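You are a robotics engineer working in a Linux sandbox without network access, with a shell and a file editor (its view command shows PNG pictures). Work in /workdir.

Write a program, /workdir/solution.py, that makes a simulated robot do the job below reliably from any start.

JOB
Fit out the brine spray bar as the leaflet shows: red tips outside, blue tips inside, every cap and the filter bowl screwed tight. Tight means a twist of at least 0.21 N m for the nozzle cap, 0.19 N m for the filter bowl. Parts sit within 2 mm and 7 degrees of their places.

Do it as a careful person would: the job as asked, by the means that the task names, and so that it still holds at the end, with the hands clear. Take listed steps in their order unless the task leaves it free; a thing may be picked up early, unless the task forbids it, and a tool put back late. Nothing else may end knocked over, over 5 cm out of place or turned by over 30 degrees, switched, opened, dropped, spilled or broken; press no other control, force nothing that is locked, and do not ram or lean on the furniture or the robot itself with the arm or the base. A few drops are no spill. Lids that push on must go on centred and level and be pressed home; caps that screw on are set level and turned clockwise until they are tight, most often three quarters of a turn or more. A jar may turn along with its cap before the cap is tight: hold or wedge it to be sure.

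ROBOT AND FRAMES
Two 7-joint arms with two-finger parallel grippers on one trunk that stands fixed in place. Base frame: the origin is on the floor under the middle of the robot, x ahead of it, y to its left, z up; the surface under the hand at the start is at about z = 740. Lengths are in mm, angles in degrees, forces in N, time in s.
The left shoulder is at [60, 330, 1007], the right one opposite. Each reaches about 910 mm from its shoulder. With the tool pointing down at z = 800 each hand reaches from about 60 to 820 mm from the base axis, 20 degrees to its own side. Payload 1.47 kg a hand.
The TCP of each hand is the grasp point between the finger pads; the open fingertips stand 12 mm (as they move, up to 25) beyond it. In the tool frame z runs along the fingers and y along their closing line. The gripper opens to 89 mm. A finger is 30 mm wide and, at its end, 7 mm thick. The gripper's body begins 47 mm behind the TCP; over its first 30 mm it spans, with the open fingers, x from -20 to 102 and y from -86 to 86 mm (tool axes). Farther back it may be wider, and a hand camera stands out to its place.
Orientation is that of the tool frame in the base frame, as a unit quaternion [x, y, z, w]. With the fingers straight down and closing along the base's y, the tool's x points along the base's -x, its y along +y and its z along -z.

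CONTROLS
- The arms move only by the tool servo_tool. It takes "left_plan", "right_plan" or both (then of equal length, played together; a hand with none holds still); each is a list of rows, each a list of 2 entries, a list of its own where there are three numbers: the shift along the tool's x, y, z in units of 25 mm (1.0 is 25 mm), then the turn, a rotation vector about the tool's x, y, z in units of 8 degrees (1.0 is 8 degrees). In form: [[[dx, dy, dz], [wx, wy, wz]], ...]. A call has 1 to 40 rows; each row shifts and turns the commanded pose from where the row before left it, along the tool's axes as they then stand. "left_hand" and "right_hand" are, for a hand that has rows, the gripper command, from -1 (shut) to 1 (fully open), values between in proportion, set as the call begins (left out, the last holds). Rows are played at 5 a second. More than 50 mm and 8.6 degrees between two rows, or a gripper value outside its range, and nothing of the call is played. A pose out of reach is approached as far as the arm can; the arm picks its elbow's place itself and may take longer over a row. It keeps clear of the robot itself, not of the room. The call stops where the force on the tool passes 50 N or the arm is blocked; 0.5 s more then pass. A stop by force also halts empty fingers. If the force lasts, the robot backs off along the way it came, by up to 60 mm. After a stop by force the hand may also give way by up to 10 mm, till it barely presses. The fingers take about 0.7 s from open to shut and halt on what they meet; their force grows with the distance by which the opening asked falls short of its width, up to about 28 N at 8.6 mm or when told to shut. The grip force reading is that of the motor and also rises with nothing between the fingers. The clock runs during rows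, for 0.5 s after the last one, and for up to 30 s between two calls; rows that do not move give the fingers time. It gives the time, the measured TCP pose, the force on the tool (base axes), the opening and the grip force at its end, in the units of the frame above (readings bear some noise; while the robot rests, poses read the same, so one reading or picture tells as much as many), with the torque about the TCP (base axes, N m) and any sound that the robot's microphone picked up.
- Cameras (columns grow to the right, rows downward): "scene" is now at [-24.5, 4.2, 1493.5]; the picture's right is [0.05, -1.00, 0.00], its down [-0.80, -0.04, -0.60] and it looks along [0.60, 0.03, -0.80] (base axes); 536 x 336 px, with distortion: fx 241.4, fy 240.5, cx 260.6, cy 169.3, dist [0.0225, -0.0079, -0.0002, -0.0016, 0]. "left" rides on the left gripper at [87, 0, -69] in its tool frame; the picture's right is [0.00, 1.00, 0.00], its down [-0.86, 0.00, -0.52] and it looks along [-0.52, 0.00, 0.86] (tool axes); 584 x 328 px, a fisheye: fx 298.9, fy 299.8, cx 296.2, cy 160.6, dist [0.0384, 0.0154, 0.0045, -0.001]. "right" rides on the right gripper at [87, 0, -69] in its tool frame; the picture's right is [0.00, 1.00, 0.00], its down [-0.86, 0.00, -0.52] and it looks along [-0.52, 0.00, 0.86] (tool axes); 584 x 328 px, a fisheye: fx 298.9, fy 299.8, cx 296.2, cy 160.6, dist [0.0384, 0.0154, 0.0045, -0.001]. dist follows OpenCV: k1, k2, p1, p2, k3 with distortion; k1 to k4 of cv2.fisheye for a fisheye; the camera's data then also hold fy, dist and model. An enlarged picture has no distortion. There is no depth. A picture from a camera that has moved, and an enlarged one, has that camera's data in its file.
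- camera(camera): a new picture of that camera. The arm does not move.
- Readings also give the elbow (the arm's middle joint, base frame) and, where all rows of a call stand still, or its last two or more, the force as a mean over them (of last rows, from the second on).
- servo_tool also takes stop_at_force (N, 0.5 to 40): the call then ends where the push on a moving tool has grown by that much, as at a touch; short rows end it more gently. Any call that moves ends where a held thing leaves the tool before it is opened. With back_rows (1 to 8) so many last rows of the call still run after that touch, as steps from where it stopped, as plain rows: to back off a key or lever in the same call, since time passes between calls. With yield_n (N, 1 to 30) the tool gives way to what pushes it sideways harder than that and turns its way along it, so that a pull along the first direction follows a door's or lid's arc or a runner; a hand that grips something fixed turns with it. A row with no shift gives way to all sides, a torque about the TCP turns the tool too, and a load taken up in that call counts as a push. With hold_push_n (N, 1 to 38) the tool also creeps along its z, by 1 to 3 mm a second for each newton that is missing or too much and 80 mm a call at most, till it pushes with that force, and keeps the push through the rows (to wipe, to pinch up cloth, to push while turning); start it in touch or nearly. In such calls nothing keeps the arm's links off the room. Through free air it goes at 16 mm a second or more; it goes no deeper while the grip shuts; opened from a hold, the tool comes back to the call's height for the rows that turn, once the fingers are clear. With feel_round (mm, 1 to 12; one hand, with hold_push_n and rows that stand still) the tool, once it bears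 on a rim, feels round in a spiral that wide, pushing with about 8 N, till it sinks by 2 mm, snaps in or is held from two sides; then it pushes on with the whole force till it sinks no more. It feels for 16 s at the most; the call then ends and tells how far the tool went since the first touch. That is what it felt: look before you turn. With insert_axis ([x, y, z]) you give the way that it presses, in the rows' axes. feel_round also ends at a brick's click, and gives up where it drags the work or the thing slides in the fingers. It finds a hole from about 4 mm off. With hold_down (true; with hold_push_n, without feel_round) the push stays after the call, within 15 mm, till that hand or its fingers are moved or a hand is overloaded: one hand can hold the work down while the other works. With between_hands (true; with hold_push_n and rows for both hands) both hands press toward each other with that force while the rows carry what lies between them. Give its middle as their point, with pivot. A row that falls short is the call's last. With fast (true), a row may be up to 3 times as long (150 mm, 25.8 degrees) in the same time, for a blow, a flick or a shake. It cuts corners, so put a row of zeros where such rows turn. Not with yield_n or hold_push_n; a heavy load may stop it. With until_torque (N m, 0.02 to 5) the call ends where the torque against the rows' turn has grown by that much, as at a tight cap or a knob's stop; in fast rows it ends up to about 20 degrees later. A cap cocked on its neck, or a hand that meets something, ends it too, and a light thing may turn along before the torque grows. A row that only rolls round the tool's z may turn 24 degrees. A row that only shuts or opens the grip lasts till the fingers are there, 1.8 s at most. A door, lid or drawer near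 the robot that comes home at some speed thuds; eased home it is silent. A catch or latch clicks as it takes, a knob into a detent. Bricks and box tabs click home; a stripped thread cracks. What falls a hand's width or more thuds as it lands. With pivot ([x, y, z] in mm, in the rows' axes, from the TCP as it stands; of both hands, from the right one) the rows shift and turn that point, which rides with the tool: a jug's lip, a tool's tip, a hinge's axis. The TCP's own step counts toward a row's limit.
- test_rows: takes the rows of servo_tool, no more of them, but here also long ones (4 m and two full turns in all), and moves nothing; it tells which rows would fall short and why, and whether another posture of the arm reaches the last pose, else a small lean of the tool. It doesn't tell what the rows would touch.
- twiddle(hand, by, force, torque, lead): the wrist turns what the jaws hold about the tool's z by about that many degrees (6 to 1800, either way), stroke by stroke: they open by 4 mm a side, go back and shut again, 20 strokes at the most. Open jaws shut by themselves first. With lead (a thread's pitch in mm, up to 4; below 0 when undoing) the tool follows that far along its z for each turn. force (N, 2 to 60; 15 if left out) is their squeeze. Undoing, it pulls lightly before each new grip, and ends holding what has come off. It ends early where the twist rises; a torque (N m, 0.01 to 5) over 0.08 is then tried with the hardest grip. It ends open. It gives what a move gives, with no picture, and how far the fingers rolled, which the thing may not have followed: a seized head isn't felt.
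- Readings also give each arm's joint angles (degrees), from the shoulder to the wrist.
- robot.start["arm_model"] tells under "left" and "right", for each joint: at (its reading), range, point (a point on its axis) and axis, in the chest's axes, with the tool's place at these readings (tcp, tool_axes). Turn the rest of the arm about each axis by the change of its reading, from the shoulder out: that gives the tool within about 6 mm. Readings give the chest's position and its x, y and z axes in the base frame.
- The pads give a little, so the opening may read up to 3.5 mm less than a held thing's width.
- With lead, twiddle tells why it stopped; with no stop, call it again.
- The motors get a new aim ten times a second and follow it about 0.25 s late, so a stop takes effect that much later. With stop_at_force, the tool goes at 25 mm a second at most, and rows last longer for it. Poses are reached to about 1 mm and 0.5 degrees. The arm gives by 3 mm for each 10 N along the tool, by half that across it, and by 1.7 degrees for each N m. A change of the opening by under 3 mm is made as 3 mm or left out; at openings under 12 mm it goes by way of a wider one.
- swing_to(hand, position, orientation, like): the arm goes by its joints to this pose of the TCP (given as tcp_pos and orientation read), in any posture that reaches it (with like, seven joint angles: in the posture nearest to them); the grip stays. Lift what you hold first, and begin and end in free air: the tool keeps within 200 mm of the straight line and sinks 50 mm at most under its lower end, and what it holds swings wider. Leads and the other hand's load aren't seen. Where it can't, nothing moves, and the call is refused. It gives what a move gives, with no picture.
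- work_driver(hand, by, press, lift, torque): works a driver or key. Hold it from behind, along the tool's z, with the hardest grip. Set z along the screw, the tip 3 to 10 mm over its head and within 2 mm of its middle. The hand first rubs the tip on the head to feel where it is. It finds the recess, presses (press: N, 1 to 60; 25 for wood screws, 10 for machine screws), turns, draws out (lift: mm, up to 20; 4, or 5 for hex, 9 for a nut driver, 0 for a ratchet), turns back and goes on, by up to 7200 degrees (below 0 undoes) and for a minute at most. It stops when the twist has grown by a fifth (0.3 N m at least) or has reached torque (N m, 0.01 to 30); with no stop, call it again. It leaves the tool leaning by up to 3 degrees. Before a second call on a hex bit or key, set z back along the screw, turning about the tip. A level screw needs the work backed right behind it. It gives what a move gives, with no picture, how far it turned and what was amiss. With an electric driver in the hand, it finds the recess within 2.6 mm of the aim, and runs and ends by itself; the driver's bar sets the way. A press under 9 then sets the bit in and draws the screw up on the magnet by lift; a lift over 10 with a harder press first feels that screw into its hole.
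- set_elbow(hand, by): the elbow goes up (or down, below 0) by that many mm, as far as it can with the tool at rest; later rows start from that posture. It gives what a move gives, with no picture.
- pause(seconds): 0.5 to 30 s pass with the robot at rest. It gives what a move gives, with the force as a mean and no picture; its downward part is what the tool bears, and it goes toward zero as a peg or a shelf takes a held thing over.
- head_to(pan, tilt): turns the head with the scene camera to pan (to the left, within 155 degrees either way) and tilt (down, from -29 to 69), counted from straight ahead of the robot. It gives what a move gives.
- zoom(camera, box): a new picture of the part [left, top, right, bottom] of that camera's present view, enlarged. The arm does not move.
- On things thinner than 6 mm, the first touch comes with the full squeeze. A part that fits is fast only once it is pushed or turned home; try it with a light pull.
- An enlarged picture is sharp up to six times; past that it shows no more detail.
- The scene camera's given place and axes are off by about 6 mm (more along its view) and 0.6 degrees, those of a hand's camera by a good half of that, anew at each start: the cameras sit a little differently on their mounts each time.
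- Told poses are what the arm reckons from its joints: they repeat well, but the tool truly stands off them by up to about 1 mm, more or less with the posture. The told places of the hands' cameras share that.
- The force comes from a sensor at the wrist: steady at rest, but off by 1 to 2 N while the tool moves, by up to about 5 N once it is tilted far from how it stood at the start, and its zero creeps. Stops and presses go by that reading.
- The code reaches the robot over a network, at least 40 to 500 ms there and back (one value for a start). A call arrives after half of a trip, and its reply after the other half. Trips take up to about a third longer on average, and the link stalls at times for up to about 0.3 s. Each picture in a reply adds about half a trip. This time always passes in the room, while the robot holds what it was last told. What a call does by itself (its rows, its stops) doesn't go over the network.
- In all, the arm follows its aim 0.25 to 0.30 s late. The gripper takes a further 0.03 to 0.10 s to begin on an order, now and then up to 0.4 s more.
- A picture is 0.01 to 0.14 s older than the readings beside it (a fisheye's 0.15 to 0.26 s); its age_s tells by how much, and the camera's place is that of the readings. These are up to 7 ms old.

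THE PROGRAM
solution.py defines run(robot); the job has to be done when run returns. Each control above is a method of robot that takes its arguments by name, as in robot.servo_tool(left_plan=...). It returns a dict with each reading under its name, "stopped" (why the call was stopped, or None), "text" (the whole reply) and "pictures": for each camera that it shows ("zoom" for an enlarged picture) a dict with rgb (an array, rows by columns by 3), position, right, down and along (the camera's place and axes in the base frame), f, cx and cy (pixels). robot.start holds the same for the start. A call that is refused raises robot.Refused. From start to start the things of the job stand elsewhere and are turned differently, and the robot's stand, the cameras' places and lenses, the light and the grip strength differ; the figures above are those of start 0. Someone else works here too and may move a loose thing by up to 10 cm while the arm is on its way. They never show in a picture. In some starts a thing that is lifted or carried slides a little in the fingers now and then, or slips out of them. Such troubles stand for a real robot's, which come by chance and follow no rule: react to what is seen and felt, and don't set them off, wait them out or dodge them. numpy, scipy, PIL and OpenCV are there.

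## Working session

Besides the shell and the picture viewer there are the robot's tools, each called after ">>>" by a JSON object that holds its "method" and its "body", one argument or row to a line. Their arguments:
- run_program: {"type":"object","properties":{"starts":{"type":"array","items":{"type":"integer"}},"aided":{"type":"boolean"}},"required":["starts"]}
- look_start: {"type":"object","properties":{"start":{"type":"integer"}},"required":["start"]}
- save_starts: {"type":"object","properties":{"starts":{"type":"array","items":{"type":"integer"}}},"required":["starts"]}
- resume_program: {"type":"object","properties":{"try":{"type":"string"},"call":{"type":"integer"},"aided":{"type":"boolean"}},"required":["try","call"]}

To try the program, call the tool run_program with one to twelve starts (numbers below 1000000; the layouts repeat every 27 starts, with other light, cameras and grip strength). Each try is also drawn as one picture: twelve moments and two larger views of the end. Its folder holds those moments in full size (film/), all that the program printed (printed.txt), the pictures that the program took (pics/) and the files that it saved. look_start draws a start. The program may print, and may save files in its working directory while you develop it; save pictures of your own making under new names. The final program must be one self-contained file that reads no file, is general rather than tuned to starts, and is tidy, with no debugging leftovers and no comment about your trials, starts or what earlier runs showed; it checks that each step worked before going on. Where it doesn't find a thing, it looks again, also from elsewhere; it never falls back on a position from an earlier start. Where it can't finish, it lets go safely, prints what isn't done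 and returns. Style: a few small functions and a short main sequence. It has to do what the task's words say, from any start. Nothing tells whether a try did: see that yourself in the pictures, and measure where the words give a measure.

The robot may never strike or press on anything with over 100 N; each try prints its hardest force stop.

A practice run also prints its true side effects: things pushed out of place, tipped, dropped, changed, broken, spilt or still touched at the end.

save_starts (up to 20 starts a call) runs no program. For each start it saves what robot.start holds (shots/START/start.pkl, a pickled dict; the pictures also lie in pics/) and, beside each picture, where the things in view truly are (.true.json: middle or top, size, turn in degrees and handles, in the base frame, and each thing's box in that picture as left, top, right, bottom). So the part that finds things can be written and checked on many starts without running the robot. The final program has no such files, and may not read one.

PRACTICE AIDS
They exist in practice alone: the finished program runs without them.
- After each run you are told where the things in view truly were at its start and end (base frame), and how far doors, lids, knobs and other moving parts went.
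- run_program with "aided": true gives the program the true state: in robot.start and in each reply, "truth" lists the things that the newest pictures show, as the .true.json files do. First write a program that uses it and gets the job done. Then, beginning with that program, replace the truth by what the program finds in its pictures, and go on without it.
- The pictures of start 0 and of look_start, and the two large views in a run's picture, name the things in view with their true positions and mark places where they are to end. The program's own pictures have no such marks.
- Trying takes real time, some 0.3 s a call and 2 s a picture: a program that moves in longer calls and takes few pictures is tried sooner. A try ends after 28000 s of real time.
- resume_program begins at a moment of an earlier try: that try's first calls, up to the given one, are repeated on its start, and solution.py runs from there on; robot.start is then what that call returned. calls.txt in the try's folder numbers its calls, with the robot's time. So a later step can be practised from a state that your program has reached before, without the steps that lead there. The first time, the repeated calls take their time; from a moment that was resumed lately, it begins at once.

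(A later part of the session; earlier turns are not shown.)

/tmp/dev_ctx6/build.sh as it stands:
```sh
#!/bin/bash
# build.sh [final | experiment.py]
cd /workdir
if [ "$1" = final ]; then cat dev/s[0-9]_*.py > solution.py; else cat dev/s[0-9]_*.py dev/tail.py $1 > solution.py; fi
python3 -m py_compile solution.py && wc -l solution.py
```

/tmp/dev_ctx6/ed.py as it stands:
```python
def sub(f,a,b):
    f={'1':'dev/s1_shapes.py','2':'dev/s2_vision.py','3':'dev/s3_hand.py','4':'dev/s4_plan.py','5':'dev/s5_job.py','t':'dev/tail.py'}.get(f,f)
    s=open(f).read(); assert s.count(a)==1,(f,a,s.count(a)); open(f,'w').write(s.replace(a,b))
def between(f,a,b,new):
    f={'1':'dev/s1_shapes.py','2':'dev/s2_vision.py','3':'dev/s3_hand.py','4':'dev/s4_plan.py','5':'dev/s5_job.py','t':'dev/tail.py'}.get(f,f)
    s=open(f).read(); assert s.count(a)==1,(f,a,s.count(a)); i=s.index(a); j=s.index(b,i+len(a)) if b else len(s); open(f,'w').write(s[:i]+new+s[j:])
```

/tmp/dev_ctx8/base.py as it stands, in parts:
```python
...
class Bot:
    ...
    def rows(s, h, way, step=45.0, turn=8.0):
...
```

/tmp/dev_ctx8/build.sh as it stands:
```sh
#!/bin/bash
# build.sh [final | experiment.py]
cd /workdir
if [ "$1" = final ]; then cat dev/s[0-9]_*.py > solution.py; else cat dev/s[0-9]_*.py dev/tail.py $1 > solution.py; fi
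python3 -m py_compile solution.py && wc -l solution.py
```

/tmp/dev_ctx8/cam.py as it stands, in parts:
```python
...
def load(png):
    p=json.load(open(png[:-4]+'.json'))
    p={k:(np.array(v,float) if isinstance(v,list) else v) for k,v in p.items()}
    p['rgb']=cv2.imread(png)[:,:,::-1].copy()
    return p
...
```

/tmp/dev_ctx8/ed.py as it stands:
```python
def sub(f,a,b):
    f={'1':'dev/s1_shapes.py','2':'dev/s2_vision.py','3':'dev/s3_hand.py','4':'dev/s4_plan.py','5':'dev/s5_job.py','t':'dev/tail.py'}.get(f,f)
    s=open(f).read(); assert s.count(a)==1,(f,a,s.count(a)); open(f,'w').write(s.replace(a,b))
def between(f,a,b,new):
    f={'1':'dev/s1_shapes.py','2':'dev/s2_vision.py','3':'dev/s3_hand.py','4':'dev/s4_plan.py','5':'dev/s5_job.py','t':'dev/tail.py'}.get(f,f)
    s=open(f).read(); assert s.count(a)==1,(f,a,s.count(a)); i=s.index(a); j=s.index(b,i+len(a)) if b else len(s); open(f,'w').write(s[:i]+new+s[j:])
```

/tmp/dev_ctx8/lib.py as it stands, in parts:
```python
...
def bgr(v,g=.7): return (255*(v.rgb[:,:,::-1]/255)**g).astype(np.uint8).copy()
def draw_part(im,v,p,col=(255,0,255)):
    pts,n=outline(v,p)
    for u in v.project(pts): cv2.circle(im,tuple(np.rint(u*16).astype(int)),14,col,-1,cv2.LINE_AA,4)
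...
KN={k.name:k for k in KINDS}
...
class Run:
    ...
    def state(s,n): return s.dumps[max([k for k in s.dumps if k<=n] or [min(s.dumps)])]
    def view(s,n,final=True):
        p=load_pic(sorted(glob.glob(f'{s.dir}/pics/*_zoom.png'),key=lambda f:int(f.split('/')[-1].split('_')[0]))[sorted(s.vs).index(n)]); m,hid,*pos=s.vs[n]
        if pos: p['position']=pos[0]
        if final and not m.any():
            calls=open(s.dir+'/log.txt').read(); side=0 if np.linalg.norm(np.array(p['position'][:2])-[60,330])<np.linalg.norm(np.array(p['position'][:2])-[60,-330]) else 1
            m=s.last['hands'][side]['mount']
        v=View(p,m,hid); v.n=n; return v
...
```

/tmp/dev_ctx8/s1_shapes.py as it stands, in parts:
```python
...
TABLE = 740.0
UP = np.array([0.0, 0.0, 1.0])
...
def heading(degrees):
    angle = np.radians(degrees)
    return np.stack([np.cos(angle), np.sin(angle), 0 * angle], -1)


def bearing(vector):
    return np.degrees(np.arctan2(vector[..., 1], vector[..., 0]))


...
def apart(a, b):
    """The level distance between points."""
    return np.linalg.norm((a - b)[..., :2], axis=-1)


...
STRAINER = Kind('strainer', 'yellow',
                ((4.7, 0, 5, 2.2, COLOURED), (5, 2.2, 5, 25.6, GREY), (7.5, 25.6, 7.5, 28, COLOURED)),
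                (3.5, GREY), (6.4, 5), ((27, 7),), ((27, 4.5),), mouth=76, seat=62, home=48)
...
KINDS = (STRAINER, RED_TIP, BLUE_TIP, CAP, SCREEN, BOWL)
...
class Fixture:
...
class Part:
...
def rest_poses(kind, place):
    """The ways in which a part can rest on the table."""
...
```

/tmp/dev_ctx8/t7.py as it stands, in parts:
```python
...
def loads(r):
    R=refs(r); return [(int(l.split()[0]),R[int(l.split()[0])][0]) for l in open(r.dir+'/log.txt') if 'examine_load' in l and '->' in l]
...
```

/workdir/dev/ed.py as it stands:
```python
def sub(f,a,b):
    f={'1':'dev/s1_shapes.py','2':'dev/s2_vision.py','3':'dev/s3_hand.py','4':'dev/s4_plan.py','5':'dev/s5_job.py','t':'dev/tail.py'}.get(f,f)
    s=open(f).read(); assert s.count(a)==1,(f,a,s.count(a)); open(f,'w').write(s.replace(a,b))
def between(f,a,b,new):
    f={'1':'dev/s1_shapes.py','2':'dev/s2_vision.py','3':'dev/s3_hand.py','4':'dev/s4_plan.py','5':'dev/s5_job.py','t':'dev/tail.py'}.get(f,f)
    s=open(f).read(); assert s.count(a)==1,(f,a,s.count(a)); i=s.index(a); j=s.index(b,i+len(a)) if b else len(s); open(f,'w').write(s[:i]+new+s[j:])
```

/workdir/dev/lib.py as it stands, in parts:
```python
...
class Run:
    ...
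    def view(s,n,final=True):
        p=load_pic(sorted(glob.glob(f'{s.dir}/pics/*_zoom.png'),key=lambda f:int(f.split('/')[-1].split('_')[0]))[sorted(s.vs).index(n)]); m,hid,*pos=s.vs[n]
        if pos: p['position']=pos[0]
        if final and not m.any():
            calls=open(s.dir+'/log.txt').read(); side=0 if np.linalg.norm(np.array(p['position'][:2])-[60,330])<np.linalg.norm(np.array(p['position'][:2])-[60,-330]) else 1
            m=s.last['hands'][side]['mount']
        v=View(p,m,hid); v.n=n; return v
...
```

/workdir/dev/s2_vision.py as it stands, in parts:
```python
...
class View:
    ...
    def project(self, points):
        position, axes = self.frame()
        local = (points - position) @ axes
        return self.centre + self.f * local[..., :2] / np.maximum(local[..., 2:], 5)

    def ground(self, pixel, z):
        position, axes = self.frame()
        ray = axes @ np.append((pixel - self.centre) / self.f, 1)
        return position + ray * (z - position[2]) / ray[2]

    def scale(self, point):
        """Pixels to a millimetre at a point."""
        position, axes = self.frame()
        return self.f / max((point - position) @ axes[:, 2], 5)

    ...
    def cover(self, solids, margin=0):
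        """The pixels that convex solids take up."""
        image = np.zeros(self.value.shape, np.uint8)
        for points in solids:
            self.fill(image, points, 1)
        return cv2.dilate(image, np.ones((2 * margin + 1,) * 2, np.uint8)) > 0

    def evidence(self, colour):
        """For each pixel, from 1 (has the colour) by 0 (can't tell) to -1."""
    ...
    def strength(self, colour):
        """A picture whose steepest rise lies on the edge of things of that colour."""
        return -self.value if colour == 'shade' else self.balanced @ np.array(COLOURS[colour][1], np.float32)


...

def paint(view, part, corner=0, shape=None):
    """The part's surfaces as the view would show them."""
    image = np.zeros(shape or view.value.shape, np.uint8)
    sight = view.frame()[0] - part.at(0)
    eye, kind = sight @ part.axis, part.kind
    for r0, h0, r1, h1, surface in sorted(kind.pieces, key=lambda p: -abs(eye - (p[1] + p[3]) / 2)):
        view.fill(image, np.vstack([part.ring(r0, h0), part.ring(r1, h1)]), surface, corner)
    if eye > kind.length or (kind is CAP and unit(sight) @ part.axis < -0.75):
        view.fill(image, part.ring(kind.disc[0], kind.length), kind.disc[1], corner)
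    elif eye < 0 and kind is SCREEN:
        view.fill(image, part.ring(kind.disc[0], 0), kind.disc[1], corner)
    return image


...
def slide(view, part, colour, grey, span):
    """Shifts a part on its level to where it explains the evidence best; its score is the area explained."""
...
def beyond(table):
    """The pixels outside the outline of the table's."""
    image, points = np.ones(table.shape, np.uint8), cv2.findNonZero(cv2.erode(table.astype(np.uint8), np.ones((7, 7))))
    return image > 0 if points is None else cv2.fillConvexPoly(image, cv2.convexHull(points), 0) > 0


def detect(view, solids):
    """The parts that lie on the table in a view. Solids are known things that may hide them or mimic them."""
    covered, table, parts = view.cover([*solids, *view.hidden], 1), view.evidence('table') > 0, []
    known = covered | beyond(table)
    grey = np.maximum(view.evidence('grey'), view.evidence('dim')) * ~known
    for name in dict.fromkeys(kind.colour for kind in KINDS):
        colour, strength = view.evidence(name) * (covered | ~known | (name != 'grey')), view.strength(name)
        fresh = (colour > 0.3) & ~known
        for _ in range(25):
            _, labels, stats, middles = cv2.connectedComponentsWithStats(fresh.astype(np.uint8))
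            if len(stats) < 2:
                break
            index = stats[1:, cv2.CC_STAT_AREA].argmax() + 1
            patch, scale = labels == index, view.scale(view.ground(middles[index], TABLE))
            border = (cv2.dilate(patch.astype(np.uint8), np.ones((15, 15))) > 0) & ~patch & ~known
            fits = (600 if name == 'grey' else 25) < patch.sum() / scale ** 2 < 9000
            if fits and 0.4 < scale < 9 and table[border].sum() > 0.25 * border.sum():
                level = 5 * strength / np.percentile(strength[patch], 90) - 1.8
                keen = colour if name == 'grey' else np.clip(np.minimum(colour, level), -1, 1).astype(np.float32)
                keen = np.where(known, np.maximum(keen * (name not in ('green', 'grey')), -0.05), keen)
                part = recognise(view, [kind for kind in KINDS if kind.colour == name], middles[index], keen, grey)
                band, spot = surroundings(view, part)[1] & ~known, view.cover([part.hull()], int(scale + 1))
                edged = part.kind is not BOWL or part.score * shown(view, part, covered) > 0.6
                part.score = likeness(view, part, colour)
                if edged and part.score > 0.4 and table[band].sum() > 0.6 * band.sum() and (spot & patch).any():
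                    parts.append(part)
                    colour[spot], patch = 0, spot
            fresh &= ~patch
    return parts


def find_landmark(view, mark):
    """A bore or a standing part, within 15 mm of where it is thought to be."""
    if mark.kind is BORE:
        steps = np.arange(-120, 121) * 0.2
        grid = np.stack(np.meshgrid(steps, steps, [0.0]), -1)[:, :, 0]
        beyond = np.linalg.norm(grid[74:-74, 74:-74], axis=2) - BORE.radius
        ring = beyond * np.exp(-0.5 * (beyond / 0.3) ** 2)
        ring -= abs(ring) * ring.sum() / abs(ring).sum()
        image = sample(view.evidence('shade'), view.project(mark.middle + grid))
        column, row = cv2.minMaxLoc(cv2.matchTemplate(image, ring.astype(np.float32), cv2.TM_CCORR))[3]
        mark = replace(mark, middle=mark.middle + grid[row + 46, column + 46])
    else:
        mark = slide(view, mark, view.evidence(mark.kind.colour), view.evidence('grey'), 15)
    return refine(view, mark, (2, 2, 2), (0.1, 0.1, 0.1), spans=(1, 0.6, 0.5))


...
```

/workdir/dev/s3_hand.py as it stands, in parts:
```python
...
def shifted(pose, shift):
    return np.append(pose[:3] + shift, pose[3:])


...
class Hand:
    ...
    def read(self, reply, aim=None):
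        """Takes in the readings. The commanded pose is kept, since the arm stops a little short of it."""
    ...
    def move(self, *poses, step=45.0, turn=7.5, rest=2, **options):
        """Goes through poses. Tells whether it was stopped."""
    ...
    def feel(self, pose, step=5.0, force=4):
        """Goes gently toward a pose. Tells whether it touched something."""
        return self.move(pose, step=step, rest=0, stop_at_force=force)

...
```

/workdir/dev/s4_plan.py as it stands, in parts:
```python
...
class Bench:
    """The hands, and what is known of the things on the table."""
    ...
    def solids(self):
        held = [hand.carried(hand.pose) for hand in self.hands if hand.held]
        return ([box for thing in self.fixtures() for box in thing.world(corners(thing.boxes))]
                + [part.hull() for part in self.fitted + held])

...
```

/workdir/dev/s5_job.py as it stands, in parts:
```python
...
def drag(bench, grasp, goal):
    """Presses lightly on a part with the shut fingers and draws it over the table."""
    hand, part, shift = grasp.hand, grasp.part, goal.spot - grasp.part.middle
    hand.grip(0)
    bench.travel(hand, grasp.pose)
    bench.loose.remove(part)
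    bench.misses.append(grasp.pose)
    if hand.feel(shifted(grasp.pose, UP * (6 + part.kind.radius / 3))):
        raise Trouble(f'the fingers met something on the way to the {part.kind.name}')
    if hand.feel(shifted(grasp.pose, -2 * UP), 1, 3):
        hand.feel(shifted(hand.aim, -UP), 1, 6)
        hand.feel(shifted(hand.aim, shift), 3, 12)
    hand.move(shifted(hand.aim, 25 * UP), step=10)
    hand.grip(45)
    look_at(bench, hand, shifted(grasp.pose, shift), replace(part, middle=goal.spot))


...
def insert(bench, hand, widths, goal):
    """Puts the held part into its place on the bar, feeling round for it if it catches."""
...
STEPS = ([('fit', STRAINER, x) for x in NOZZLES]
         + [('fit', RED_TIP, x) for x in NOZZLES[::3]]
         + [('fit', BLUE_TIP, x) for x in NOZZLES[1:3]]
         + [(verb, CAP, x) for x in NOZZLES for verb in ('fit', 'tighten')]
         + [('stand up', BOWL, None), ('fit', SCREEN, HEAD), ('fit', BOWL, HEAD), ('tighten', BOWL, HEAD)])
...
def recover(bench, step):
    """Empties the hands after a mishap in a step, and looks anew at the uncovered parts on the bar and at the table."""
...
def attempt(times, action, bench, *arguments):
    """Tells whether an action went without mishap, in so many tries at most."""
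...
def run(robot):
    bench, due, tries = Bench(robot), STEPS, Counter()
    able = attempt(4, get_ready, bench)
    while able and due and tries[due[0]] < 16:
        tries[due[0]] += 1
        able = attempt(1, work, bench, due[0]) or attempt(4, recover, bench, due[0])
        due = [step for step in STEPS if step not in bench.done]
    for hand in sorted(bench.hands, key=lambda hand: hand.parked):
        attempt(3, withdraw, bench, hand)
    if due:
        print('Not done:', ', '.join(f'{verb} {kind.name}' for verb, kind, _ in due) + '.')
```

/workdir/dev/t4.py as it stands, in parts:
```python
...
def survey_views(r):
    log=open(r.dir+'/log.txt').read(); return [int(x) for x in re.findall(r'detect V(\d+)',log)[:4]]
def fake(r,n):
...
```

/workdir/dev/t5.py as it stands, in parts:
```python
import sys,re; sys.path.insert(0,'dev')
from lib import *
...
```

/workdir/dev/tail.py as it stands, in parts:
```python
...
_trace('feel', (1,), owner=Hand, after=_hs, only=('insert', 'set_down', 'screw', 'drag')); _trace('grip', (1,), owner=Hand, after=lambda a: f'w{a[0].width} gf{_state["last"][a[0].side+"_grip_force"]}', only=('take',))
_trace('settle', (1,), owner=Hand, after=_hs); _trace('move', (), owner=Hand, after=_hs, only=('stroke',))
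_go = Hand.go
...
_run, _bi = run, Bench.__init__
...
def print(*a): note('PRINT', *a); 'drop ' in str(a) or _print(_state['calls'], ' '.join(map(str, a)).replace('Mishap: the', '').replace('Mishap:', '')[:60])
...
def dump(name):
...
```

View /workdir/v/a.png

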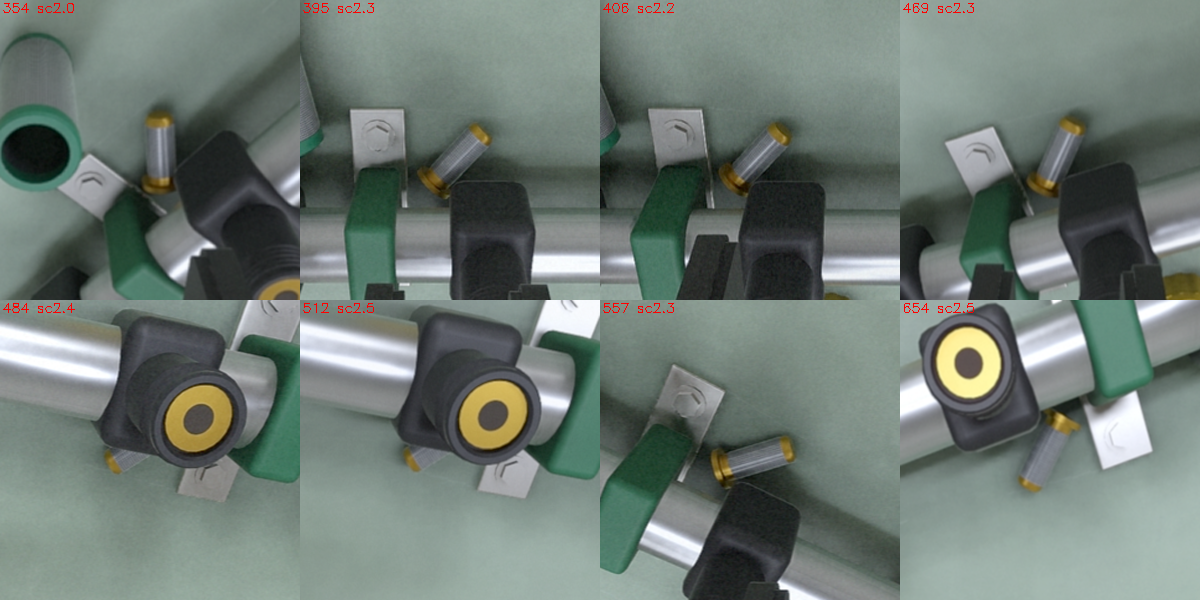

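```bash
cd /workdir; cat > /tmp/e.py <<'E'
import sys,re; sys.path.insert(0,'dev')
from t8 import *
import inspect as I
src=open('dev/s2_vision.py').read(); src=src[src.index('def detect('):src.index('def find_landmark')]
src=src.replace("            if fits and 0.4","            near=apart(view.ground(middles[index],TABLE+5),C)<35\n            if near and name==COL: print('  patch',name,round(patch.sum()/scale**2),round(table[border].mean(),2),end=';')\n            if fits and 0.4")
src=src.replace("                if edged and","                if near and name==COL: print(' ',part.kind.name,part.middle.round(0),round(part.tilt),round(bearing(part.axis)),'like',round(part.score,2),'band',round(table[band].mean(),2),edged,(spot&patch).any(),end=';')\n                if edged and")
r=Run(sys.argv[1]); C=np.array(eval(sys.argv[2]),float); COL=sys.argv[3]; exec(src); ims=[]
for n in map(int,sys.argv[4:]):
    n=min(r.vs,key=lambda k:abs(k-n)); v=r.view(n); print(n,end=':'); s=r.solids(n); ps=detect(v,s); print()
    im=bgr(v); cov=v.cover([*s,*v.hidden],1); im[cov]=im[cov]*[1,.6,.6]; b=beyond(v.evidence('table')>0); im[b]=im[b]*[.6,.6,1]; im[(v.evidence(COL)>.3)&~cov&~b]=(0,255,0)
    for p in ps: draw_part(im,v,p)
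    u=v.project(C); h=int(float(os.environ.get('R',55))*v.scale(C)); im=cv2.resize(cv2.getRectSubPix(im,(2*h,2*h),tuple(map(float,u))),(300,300),interpolation=cv2.INTER_CUBIC); cv2.putText(im,f'{n}',(2,12),0,.45,(0,0,255),1); ims.append(im)
ims+= [ims[0]*0]*(-len(ims)%4)
cv2.imwrite('v/a.png',np.vstack([np.hstack(ims[i:i+4]) for i in range(0,len(ims),4)]))
E
sed -i 's/^import sys,re;/import sys,re,os;/' /tmp/e.py; rm -f v/a.png; python3 /tmp/e.py 030_start10 "(475,-21,746)" yellow 354 395 406 469 484 557 654 715
```

```text
354:  patch yellow 62 0.08;  patch yellow 48 0.6;  strainer [474. -21. 746.] 85 128 like 0.66 band 0.7 True True;
395:  patch yellow 81 0.0;  patch yellow 34 0.6;  strainer [479. -18. 746.] 85 94 like 0.13 band 0.54 True True;
406:  patch yellow 71 0.07;  patch yellow 48 0.6;  strainer [477. -19. 746.] 85 108 like 0.27 band 0.54 True True;  patch yellow 1 0.0;
469:  patch yellow 71 0.03;  patch yellow 45 0.57;  strainer [474. -21. 746.] 85 122 like 0.52 band 0.62 True True;  patch yellow 0 0.37;
484:  patch yellow 23 0.6;
557:  patch yellow 87 0.08;  patch yellow 37 0.57;  strainer [481. -18. 746.] 85 90 like 0.12 band 0.53 True True;
654:  patch yellow 68 0.29;  strainer [475. -23. 746.] 85 133 like 0.83 band 0.88 True True;
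715:  patch yellow 90 0.18;  patch yellow 52 0.66;  strainer [480. -23. 746.] 85 118 like 0.66 band 0.7 True True;
```

View /workdir/v/a.png

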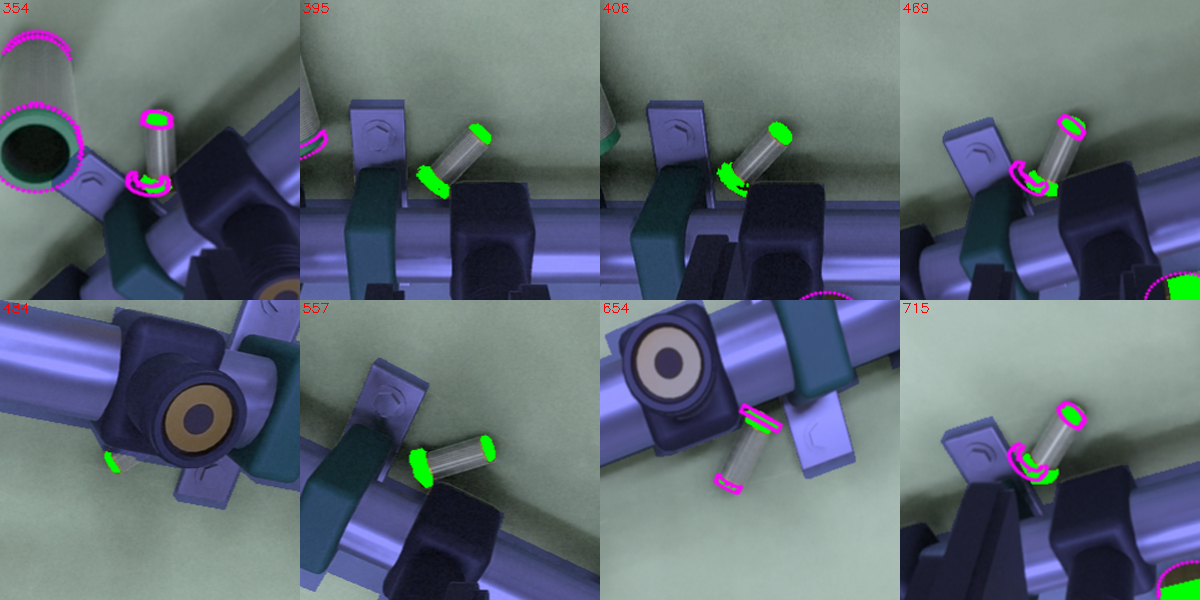

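```bash
cd /workdir; cp dev/s2_vision.py /tmp/s2_old.py; python3 - <<'E'
import sys; sys.path.insert(0,'dev')
from ed import *
sub('2', """                level = 5 * strength / np.percentile(strength[patch], 90) - 1.8
""", """                full, nearby = np.percentile(strength[patch], 90), cv2.dilate(strength, np.ones((int(8 * scale) + 7,) * 2))
                level = 5 * strength / np.clip(nearby, 0.3 * full, full) - 1.8
""")
sub('2', "table[band].sum() > 0.6 * band.sum()", "table[band].sum() > 0.5 * band.sum()")
E
python3 /tmp/e.py 030_start10 "(475,-21,746)" yellow 354 395 406 469 484 557 654 715
cat > dev/t13.py <<'E'
# compares detect of the sections with that of an older copy over the views of runs: t13.py OLD run...
import sys,re; sys.path.insert(0,'dev')
from t8 import *
old=dict(globals()); src=open(sys.argv[1]).read(); exec(src[src.index('def paint('):],old)
def f(p): return f'{p.kind.name}{p.middle[:2].round().astype(int).tolist()}t{p.tilt:.0f}b{bearing(p.axis):.0f}s{p.score:.2f}'
for name in sys.argv[2:]:
    r=Run(name); ns=[int(m) for m in re.findall(r'detect V(\d+)',open(r.dir+'/log.txt').read())]; ns=list(dict.fromkeys(ns)); cnt=Counter(); out=[]
    for n in ns[::2]:
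        v=r.view(n); s=r.solids(n); A=old['detect'](v,s); B=detect(v,s); cnt['all']+=len(B)
        same=lambda p,q: p.kind is q.kind and np.linalg.norm(p.middle-q.middle)<2.5 and p.axis@q.axis>.95
        for sign,X,Y in (('-',A,B),('+',B,A)):
            for p in X:
                if not any(same(p,q) for q in Y): cnt[sign]+=1; out.append((sign,n,p))
    print(name,cnt,flush=True); pickle.dump([(s,n,p.kind.name,p.middle,p.axis,p.score) for s,n,p in out],open(f'/tmp/diff_{name}.pkl','wb'))
E
export OMP_NUM_THREADS=1; (python3 dev/t13.py /tmp/s2_old.py 030_start8 030_start10 030_start15 & python3 dev/t13.py /tmp/s2_old.py 030_start11 030_start17 030_start18; wait)
```

```text
354:  patch yellow 62 0.08;  patch yellow 48 0.6;  strainer [474. -21. 746.] 85 128 like 0.66 band 0.7 True True;
395:  patch yellow 81 0.0;  patch yellow 34 0.6;  strainer [479. -18. 746.] 85 94 like 0.13 band 0.54 True True;
406:  patch yellow 71 0.07;  patch yellow 48 0.6;  strainer [477. -19. 746.] 85 108 like 0.27 band 0.54 True True;  patch yellow 1 0.0;
469:  patch yellow 71 0.03;  patch yellow 45 0.57;  strainer [475. -20. 746.] 85 118 like 0.44 band 0.58 True True;  patch yellow 1 0.41;
484:  patch yellow 23 0.6;
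557:  patch yellow 87 0.08;  patch yellow 37 0.57;  strainer [481. -18. 746.] 85 90 like 0.12 band 0.53 True True;
654:  patch yellow 68 0.29;  strainer [475. -23. 746.] 85 133 like 0.83 band 0.88 True True;
715:  patch yellow 90 0.18;  patch yellow 52 0.66;  strainer [480. -23. 746.] 85 118 like 0.66 band 0.7 True True;
030_start8 Counter({'all': 194})
030_start11 Counter({'all': 174, '+': 2, '-': 1})
030_start17 Counter({'all': 138})
030_start10 Counter({'all': 195, '-': 4, '+': 4})
030_start15 Counter({'all': 152, '+': 5, '-': 3})
030_start18 Counter({'all': 147, '+': 3})
```

```bash
cd /workdir; cp /tmp/s2_old.py dev/s2_vision.py; cat > /tmp/f.py <<'E'
import sys,re; sys.path.insert(0,'dev')
from t8 import *
r=Run('030_start10'); C=np.array((475,-21,746.)); rows=[]
for n in (395,406,557,654):
    v=r.view(n); u=v.project(C); h=int(35*v.scale(C)); cr=lambda im: cv2.resize(cv2.getRectSubPix(im,(2*h,2*h),tuple(map(float,u))),(220,220),interpolation=cv2.INTER_NEAREST)
    g=lambda e: cr(cv2.cvtColor((127+127*e).astype(np.uint8),cv2.COLOR_GRAY2BGR))
    rows.append(np.hstack([cr(bgr(v)),g(v.evidence('grey')),g(v.evidence('dim')),g(v.evidence('table')),g(v.evidence('yellow'))]))
cv2.imwrite('v/a.png',np.vstack(rows))
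E
rm -f v/a.png; python3 /tmp/f.py
```

```text
(no output)
```

View /workdir/v/a.png

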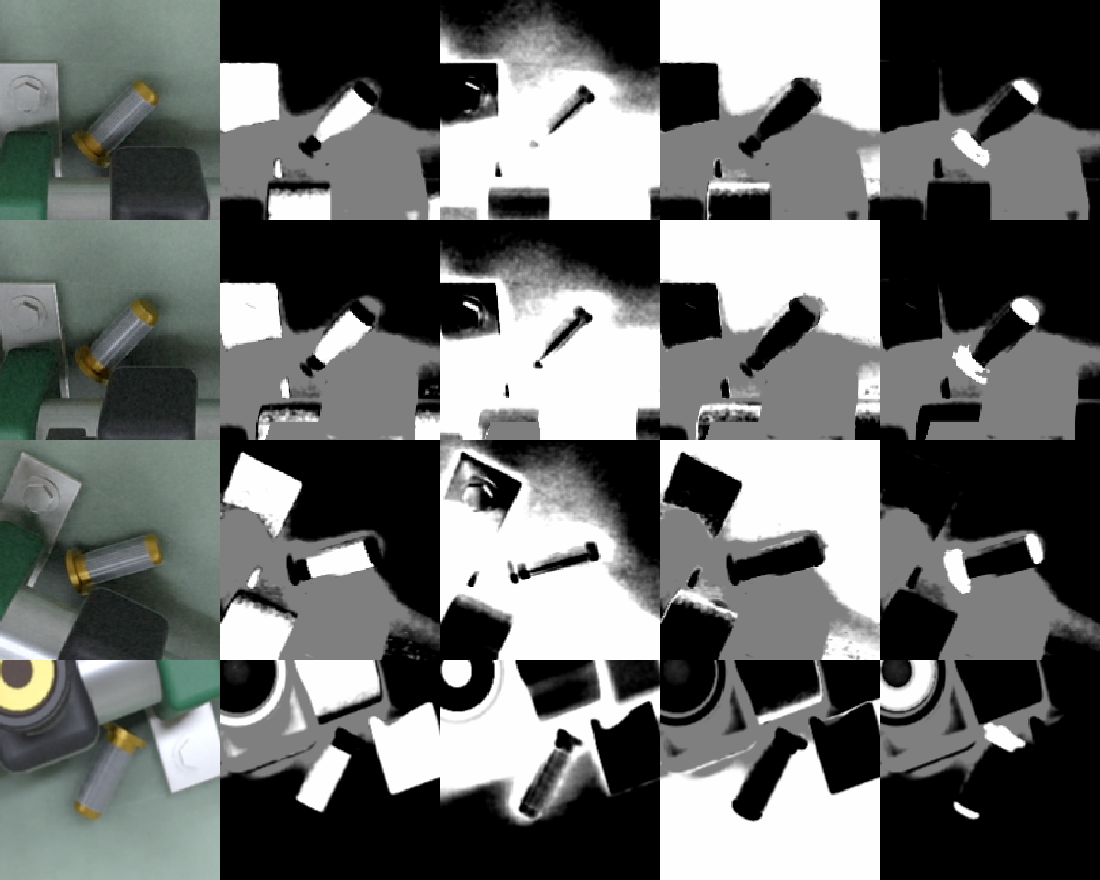

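```bash
cd /workdir; cat > /tmp/f.py <<'E'
import sys,re; sys.path.insert(0,'dev')
from t8 import *
r=Run('030_start10'); C=np.array((475,-21,746.)); _rec=recognise; rows=[]
def recognise(view,kinds,pixel,colour,grey):
    if apart(view.ground(pixel,745),C)<30 and STRAINER in kinds:
        f=[slide(view,p,colour,grey,17) for p in rest_poses(STRAINER,view.ground(pixel,TABLE+14))]
        print(' '.join(f'{bearing(p.axis):.0f}:{p.score:.0f}' for p in f))
        u=view.project(C); h=int(35*view.scale(C)); cr=lambda im: cv2.resize(cv2.getRectSubPix(im,(2*h,2*h),tuple(map(float,u))),(220,220),interpolation=cv2.INTER_NEAREST)
        g=lambda e: cr(cv2.cvtColor((127+127*e).astype(np.uint8),cv2.COLOR_GRAY2BGR)); im=bgr(view); draw_part(im,view,max(f,key=lambda p:p.score))
        rows.append(np.hstack([cr(im),g(colour),g(grey)]))
    return _rec(view,kinds,pixel,colour,grey)
for n in (395,557): detect(r.view(n),r.solids(n))
cv2.imwrite('v/a.png',np.vstack(rows))
E
rm -f v/a.png; python3 /tmp/f.py
```

```text
Traceback (most recent call last):
  File "/tmp/f.py", line 13, in <module>
    cv2.imwrite('v/a.png',np.vstack(rows))
                          ~~~~~~~~~^^^^^^
ValueError: need at least one array to concatenate
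```

View /workdir/v/a.png

```text
The path /workdir/v/a.png does not exist. Please provide a valid path.
```

```bash
cd /workdir; sed -i 's/^for n in (395,557)/detect.__globals__["recognise"]=recognise\nfor n in (395,557)/' /tmp/f.py; python3 /tmp/f.py
```

```text
0:311 -180:90 0:693 15:748 30:828 45:840 60:983 75:1148 90:1313 105:1286 120:1243 135:1224 150:1251 165:1062 180:1025 -165:948 -150:974 -135:974 -120:1058 -105:1177 -90:1288 -75:1224 -60:1180 -45:1161 -30:1019 -15:810
0:358 -180:173 0:698 15:709 30:728 45:771 60:949 75:1034 90:1197 105:1185 120:1261 135:1257 150:1223 165:1023 180:937 -165:895 -150:887 -135:908 -120:927 -105:1108 -90:1191 -75:1127 -60:1153 -45:1131 -30:1008 -15:809
```

View /workdir/v/a.png

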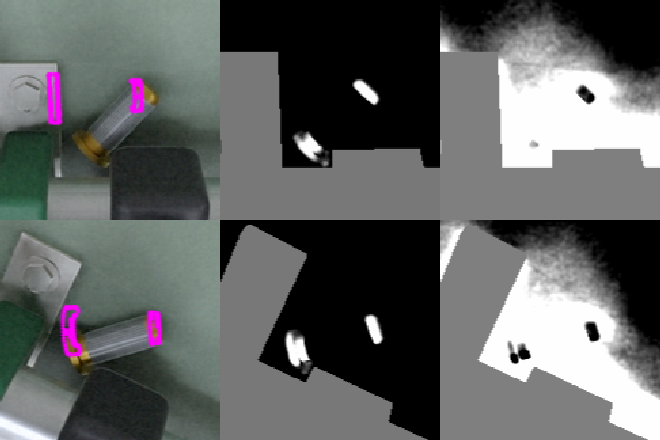

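```bash
cd /workdir; python3 - <<'E'
import sys; sys.path.insert(0,'dev')
from ed import *
sub('2', "view.evidence('dim')) * ~known", "view.evidence('dim').clip(-1, 0.3)) * ~known")
sub('2', "table[band].sum() > 0.6 * band.sum()", "table[band].sum() > 0.45 * band.sum()")
E
python3 /tmp/e.py 030_start10 "(475,-21,746)" yellow 354 395 406 469 484 557 654 715
export OMP_NUM_THREADS=1; (python3 dev/t13.py /tmp/s2_old.py 030_start8 030_start10 030_start15 & python3 dev/t13.py /tmp/s2_old.py 030_start11 030_start17 030_start18; wait)
cat > dev/t14.py <<'E'
import sys; sys.path.insert(0,'dev')
from t8 import *
ims=[]
for f in sorted(glob.glob('/tmp/diff_*.pkl')):
    name=f[10:-4]; r=Run(name)
    for s,n,k,mid,ax,sc in pickle.load(open(f,'rb')):
        v=r.view(n); p=Part(KN[k],mid,ax); im=bgr(v); draw_part(im,v,p,(0,0,255) if s=='-' else (255,0,255)); u=v.project(mid); h=int((15+p.kind.length*.6)*v.scale(mid))
        im=cv2.resize(cv2.getRectSubPix(im,(2*h,2*h),tuple(map(float,u))),(130,130),interpolation=cv2.INTER_CUBIC); cv2.putText(im,f'{s}{r.start}:{n} {k[:3]} {sc:.1f}',(2,12),0,.42,(0,0,255),1); ims.append(im)
print(len(ims)); ims=ims[:60]; ims+= [ims[0]*0]*(-len(ims)%10)
cv2.imwrite('v/a.png',np.vstack([np.hstack(ims[i:i+10]) for i in range(0,len(ims),10)]))
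E
rm -f v/a.png; python3 dev/t14.py
```

```text
354:  patch yellow 62 0.08;  patch yellow 48 0.6;  strainer [474. -21. 746.] 85 127 like 0.68 band 0.7 True True;
395:  patch yellow 81 0.0;  patch yellow 34 0.6;  strainer [471. -24. 746.] 85 137 like 0.85 band 0.6 True True;
406:  patch yellow 71 0.07;  patch yellow 48 0.6;  strainer [472. -24. 746.] 85 138 like 0.84 band 0.64 True True;
469:  patch yellow 71 0.03;  patch yellow 45 0.57;  strainer [474. -21. 746.] 85 123 like 0.55 band 0.63 True True;  patch yellow 0 0.37;
484:  patch yellow 23 0.6;
557:  patch yellow 87 0.08;  patch yellow 37 0.57;  strainer [472. -24. 746.] 85 136 like 0.85 band 0.6 True True;
654:  patch yellow 68 0.29;  strainer [475. -23. 746.] 85 133 like 0.83 band 0.88 True True;
715:  patch yellow 90 0.18;  patch yellow 52 0.66;  strainer [478. -25. 746.] 85 129 like 0.92 band 0.73 True True;
030_start8 Counter({'all': 195, '+': 1})
030_start11 Counter({'all': 177, '+': 7, '-': 3})
030_start17 Counter({'all': 139, '+': 3, '-': 2})
030_start10 Counter({'all': 206, '+': 18, '-': 7})
030_start15 Counter({'all': 151, '+': 4, '-': 3})
030_start18 Counter({'all': 150, '+': 8, '-': 2})
58
```

View /workdir/v/a.png

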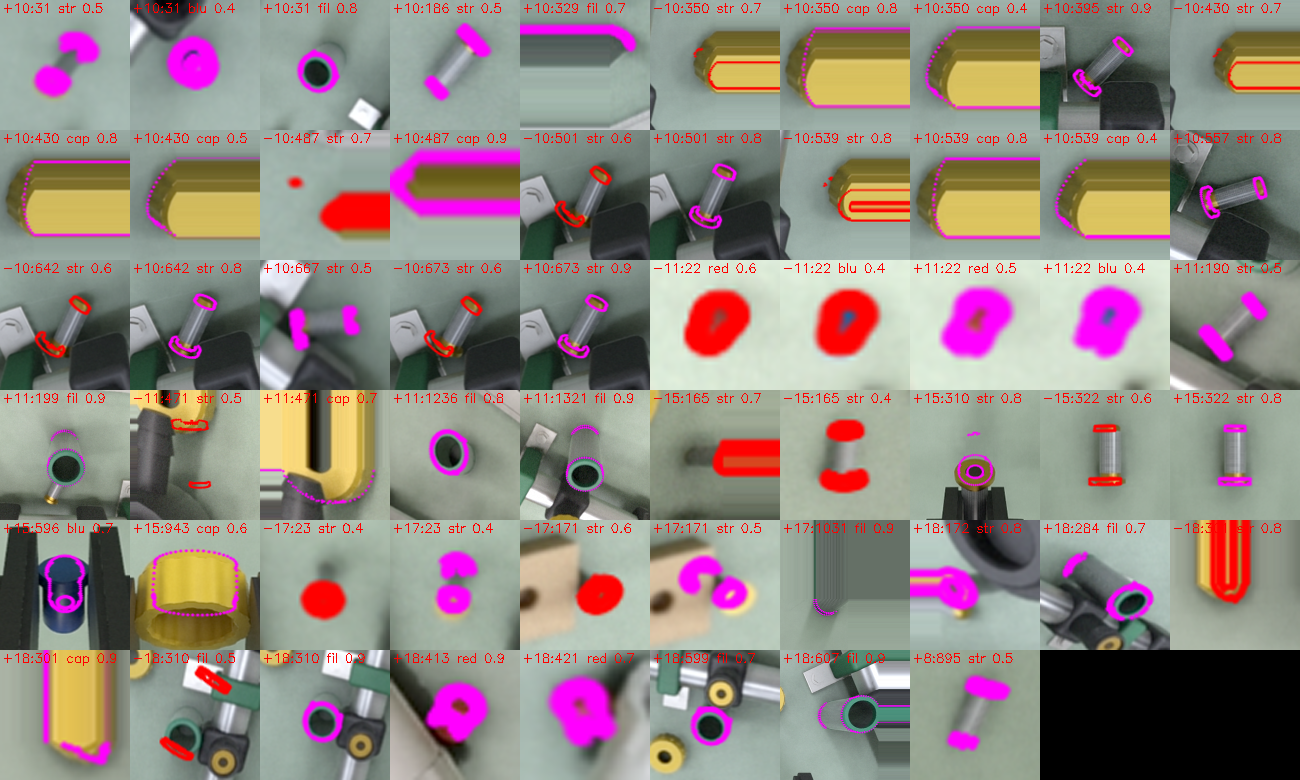

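```bash
cd /workdir; cat > dev/resume.py <<'E'
# resume.py RUN CALL [extra.py]: builds a solution that goes on from the state of an earlier try
import sys,base64,subprocess; sys.path.insert(0,'dev')
from lib import *
r=Run(sys.argv[1]); n=int(sys.argv[2]); d,_=pickle.load(open(r.dir+'/state.pkl','rb')); s=d[max(k for k in d if k<=n)]
s0=pickle.load(open(f'shots/{r.start%27}/start.pkl','rb')) if glob.glob(f'shots/{r.start%27}/start.pkl') else pickle.load(open('shots/0/start.pkl','rb'))
blob=base64.b64encode(pickle.dumps((s,s0['arm_model']))).decode()
open('dev/xr.py','w').write(f'''
import base64
_s, _arm = pickle.loads(base64.b64decode({blob!r}))
def _un(x):
    if isinstance(x, tuple) and x and isinstance(x[0], str): return Part({{k.name: k for k in KINDS}}[x[1]], x[2], x[3], 0.8) if x[0] == 'Part' else Fixture(*x[1:])
    return [_un(y) for y in x] if isinstance(x, list) else x
def get_ready(b):
    for k in 'bar block leaflet loose surveys'.split(): setattr(b, k, _un(_s[k]))
    for h, d in zip(b.hands, _s['hands']):
        h.mount[:], h.seats, h.eye, h.eye_axes = d['mount'], d['seats'], d['eye'], d['eye_axes']
    KN = {{k.name: k for k in KINDS}}
    if 'done' in _s: b.done = {{(v, KN[k], p) for v, k, p in _s['done']}}
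    else:
        b.done = {{(v, p.kind, round((p.middle - b.bar.origin) @ heading(b.bar.yaw))) for p in _un(_s['fitted']) for v in ('fit', 'tighten')[:1 + (p.kind.pitch > 0)]}}
    recover(b, [s for s in STEPS if s not in b.done][0])
def experiment(robot):
    r = robot.pause(seconds=0.5); pics = {{k: robot.camera(camera=k)['pictures'][k] for k in ('left', 'right')}}
    robot.start = dict(r, arm_model=_arm, pictures=pics); _state['last'] = robot.start
    _run(robot)
''')
print(subprocess.run(['dev/build.sh','dev/xr.py '+' '.join(sys.argv[3:])],capture_output=True,text=True))
E
python3 - <<'E'
import sys; sys.path.insert(0,'dev')
from ed import *
sub('5', """        hand.feel(shifted(hand.aim, -UP), 1, 6)
        hand.feel(shifted(hand.aim, shift), 3, 12)
""", """        hand.move(hand.aim, hand.aim, hand.aim, hand.aim, shifted(hand.aim, shift), step=2, hold_push_n=4)
""")
sub('5', """    bench, due, tries = Bench(robot), STEPS, Counter()
    able = attempt(4, get_ready, bench)
    while able and due and tries[due[0]] < 16:
        tries[due[0]] += 1
        able = attempt(1, work, bench, due[0]) or attempt(4, recover, bench, due[0])
        due = [step for step in STEPS if step not in bench.done]
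""", """    bench, tries = Bench(robot), Counter()
    able = attempt(4, get_ready, bench)
    while (due := [step for step in STEPS if step not in bench.done]) and able and tries[due[0]] < 16:
        tries[due[0]] += 1
        able = attempt(1, work, bench, due[0]) or attempt(4, recover, bench, due[0])
""")
sub('t', "only=('stroke',))", "only=('stroke', 'drag'))")
E
cat > dev/xs.py <<'E'
_stop = 4
_w2 = work
def work(b, step):
    if len(b.done) >= _stop: raise SystemExit
    return _w2(b, step)
_e2 = experiment
def experiment(robot):
    try: _e2(robot)
    except SystemExit: pass
E
python3 dev/resume.py 030_start10 395 dev/xs.py
```

```text
CompletedProcess(args=['dev/build.sh', 'dev/xr.py dev/xs.py'], returncode=0, stdout='1580 solution.py\n', stderr='')
```

>>> {"method": "resume_program", "body": {
  "try": "030_start10",
  "call": 395
}}

```text
start 10: the program ran to its end; ended at 2736 s after 720 calls; force stops 0; side effects: none; picture: runs/034_start10/film.png
truly, at the start (base frame, mm): tip strainer middle [432.0, 383.0, 754.0], turned 149.0 degrees; red spray tip middle [329.0, -226.0, 749.0], turned 4.0 degrees; tip strainer middle [529.0, 67.0, 754.0], turned -33.0 degrees; blue spray tip middle [413.0, -101.0, 749.0], turned 13.0 degrees; tip strainer middle [541.0, 261.0, 754.0], turned -149.0 degrees; blue spray tip middle [320.0, -80.0, 749.0], turned 48.0 degrees; tip strainer middle [521.0, 322.0, 754.0], turned -92.0 degrees; red spray tip middle [450.0, -345.0, 749.0], turned -37.0 degrees; filter screen middle [526.0, -18.0, 770.0], turned -65.0 degrees; nozzle cap middle [239.0, 163.0, 748.0], turned -50.0 degrees; nozzle cap middle [233.0, 383.0, 748.0], turned 156.0 degrees; nozzle cap middle [384.0, -48.0, 748.0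], turned 0.0 degrees; nozzle cap middle [533.0, -334.0, 748.0], turned 24.0 degrees; filter bowl middle [320.0, 62.0, 765.0], turned -3.0 degrees; strainer block middle [340.0, 220.0, 749.0], turned -90.0 degrees; leaflet middle [688.0, 1.0, 873.0], turned -83.0 degrees
truly, at the end (base frame, mm): tip strainer middle [450.0, 125.0, 802.0], turned 145.0 degrees; red spray tip middle [329.0, -226.0, 749.0], turned 4.0 degrees; tip strainer middle [450.0, -115.0, 802.0], turned -61.0 degrees; blue spray tip middle [413.0, -101.0, 749.0], turned 13.0 degrees; tip strainer middle [450.0, -35.0, 802.0], turned -148.0 degrees; blue spray tip middle [320.0, -80.0, 749.0], turned 48.0 degrees; tip strainer middle [449.0, 45.0, 802.0], turned 13.0 degrees; red spray tip middle [450.0, -345.0, 749.0], turned -37.0 degrees; filter screen middle [549.0, 419.0, 753.0], turned -20.0 degrees; nozzle cap middle [239.0, 163.0, 748.0], turned -50.0 degrees; nozzle cap middle [233.0, 383.0, 748.0], turned 156.0 degrees; nozzle cap middle [384.0, -48.0, 748.0], turned 0.0 degrees; nozzle cap middle [533.0, -334.0, 748.0], turned 24.0 degrees; filter bowl middle [320.0, 62.0, 765.0], turned -3.0 degrees; leaflet middle [688.0, 1.0, 873.0], turned -83.0 degrees; strainer block middle [340.0, 220.0, 749.0], turned -90.0 degrees
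55  strainer is no longer where it was.
103  strainer is no longer where it was.
196  strainer is no longer where it was.
275  no strainer was found.
331  strainer is no longer where it was.
376  strainer is not between the fingers.
421  strainer is not between the fingers.
469  strainer is no longer where it was.
515  strainer is no longer where it was.
562  strainer is no longer where it was.
612  strainer is no longer where it was.
657  strainer is no longer where it was.
```

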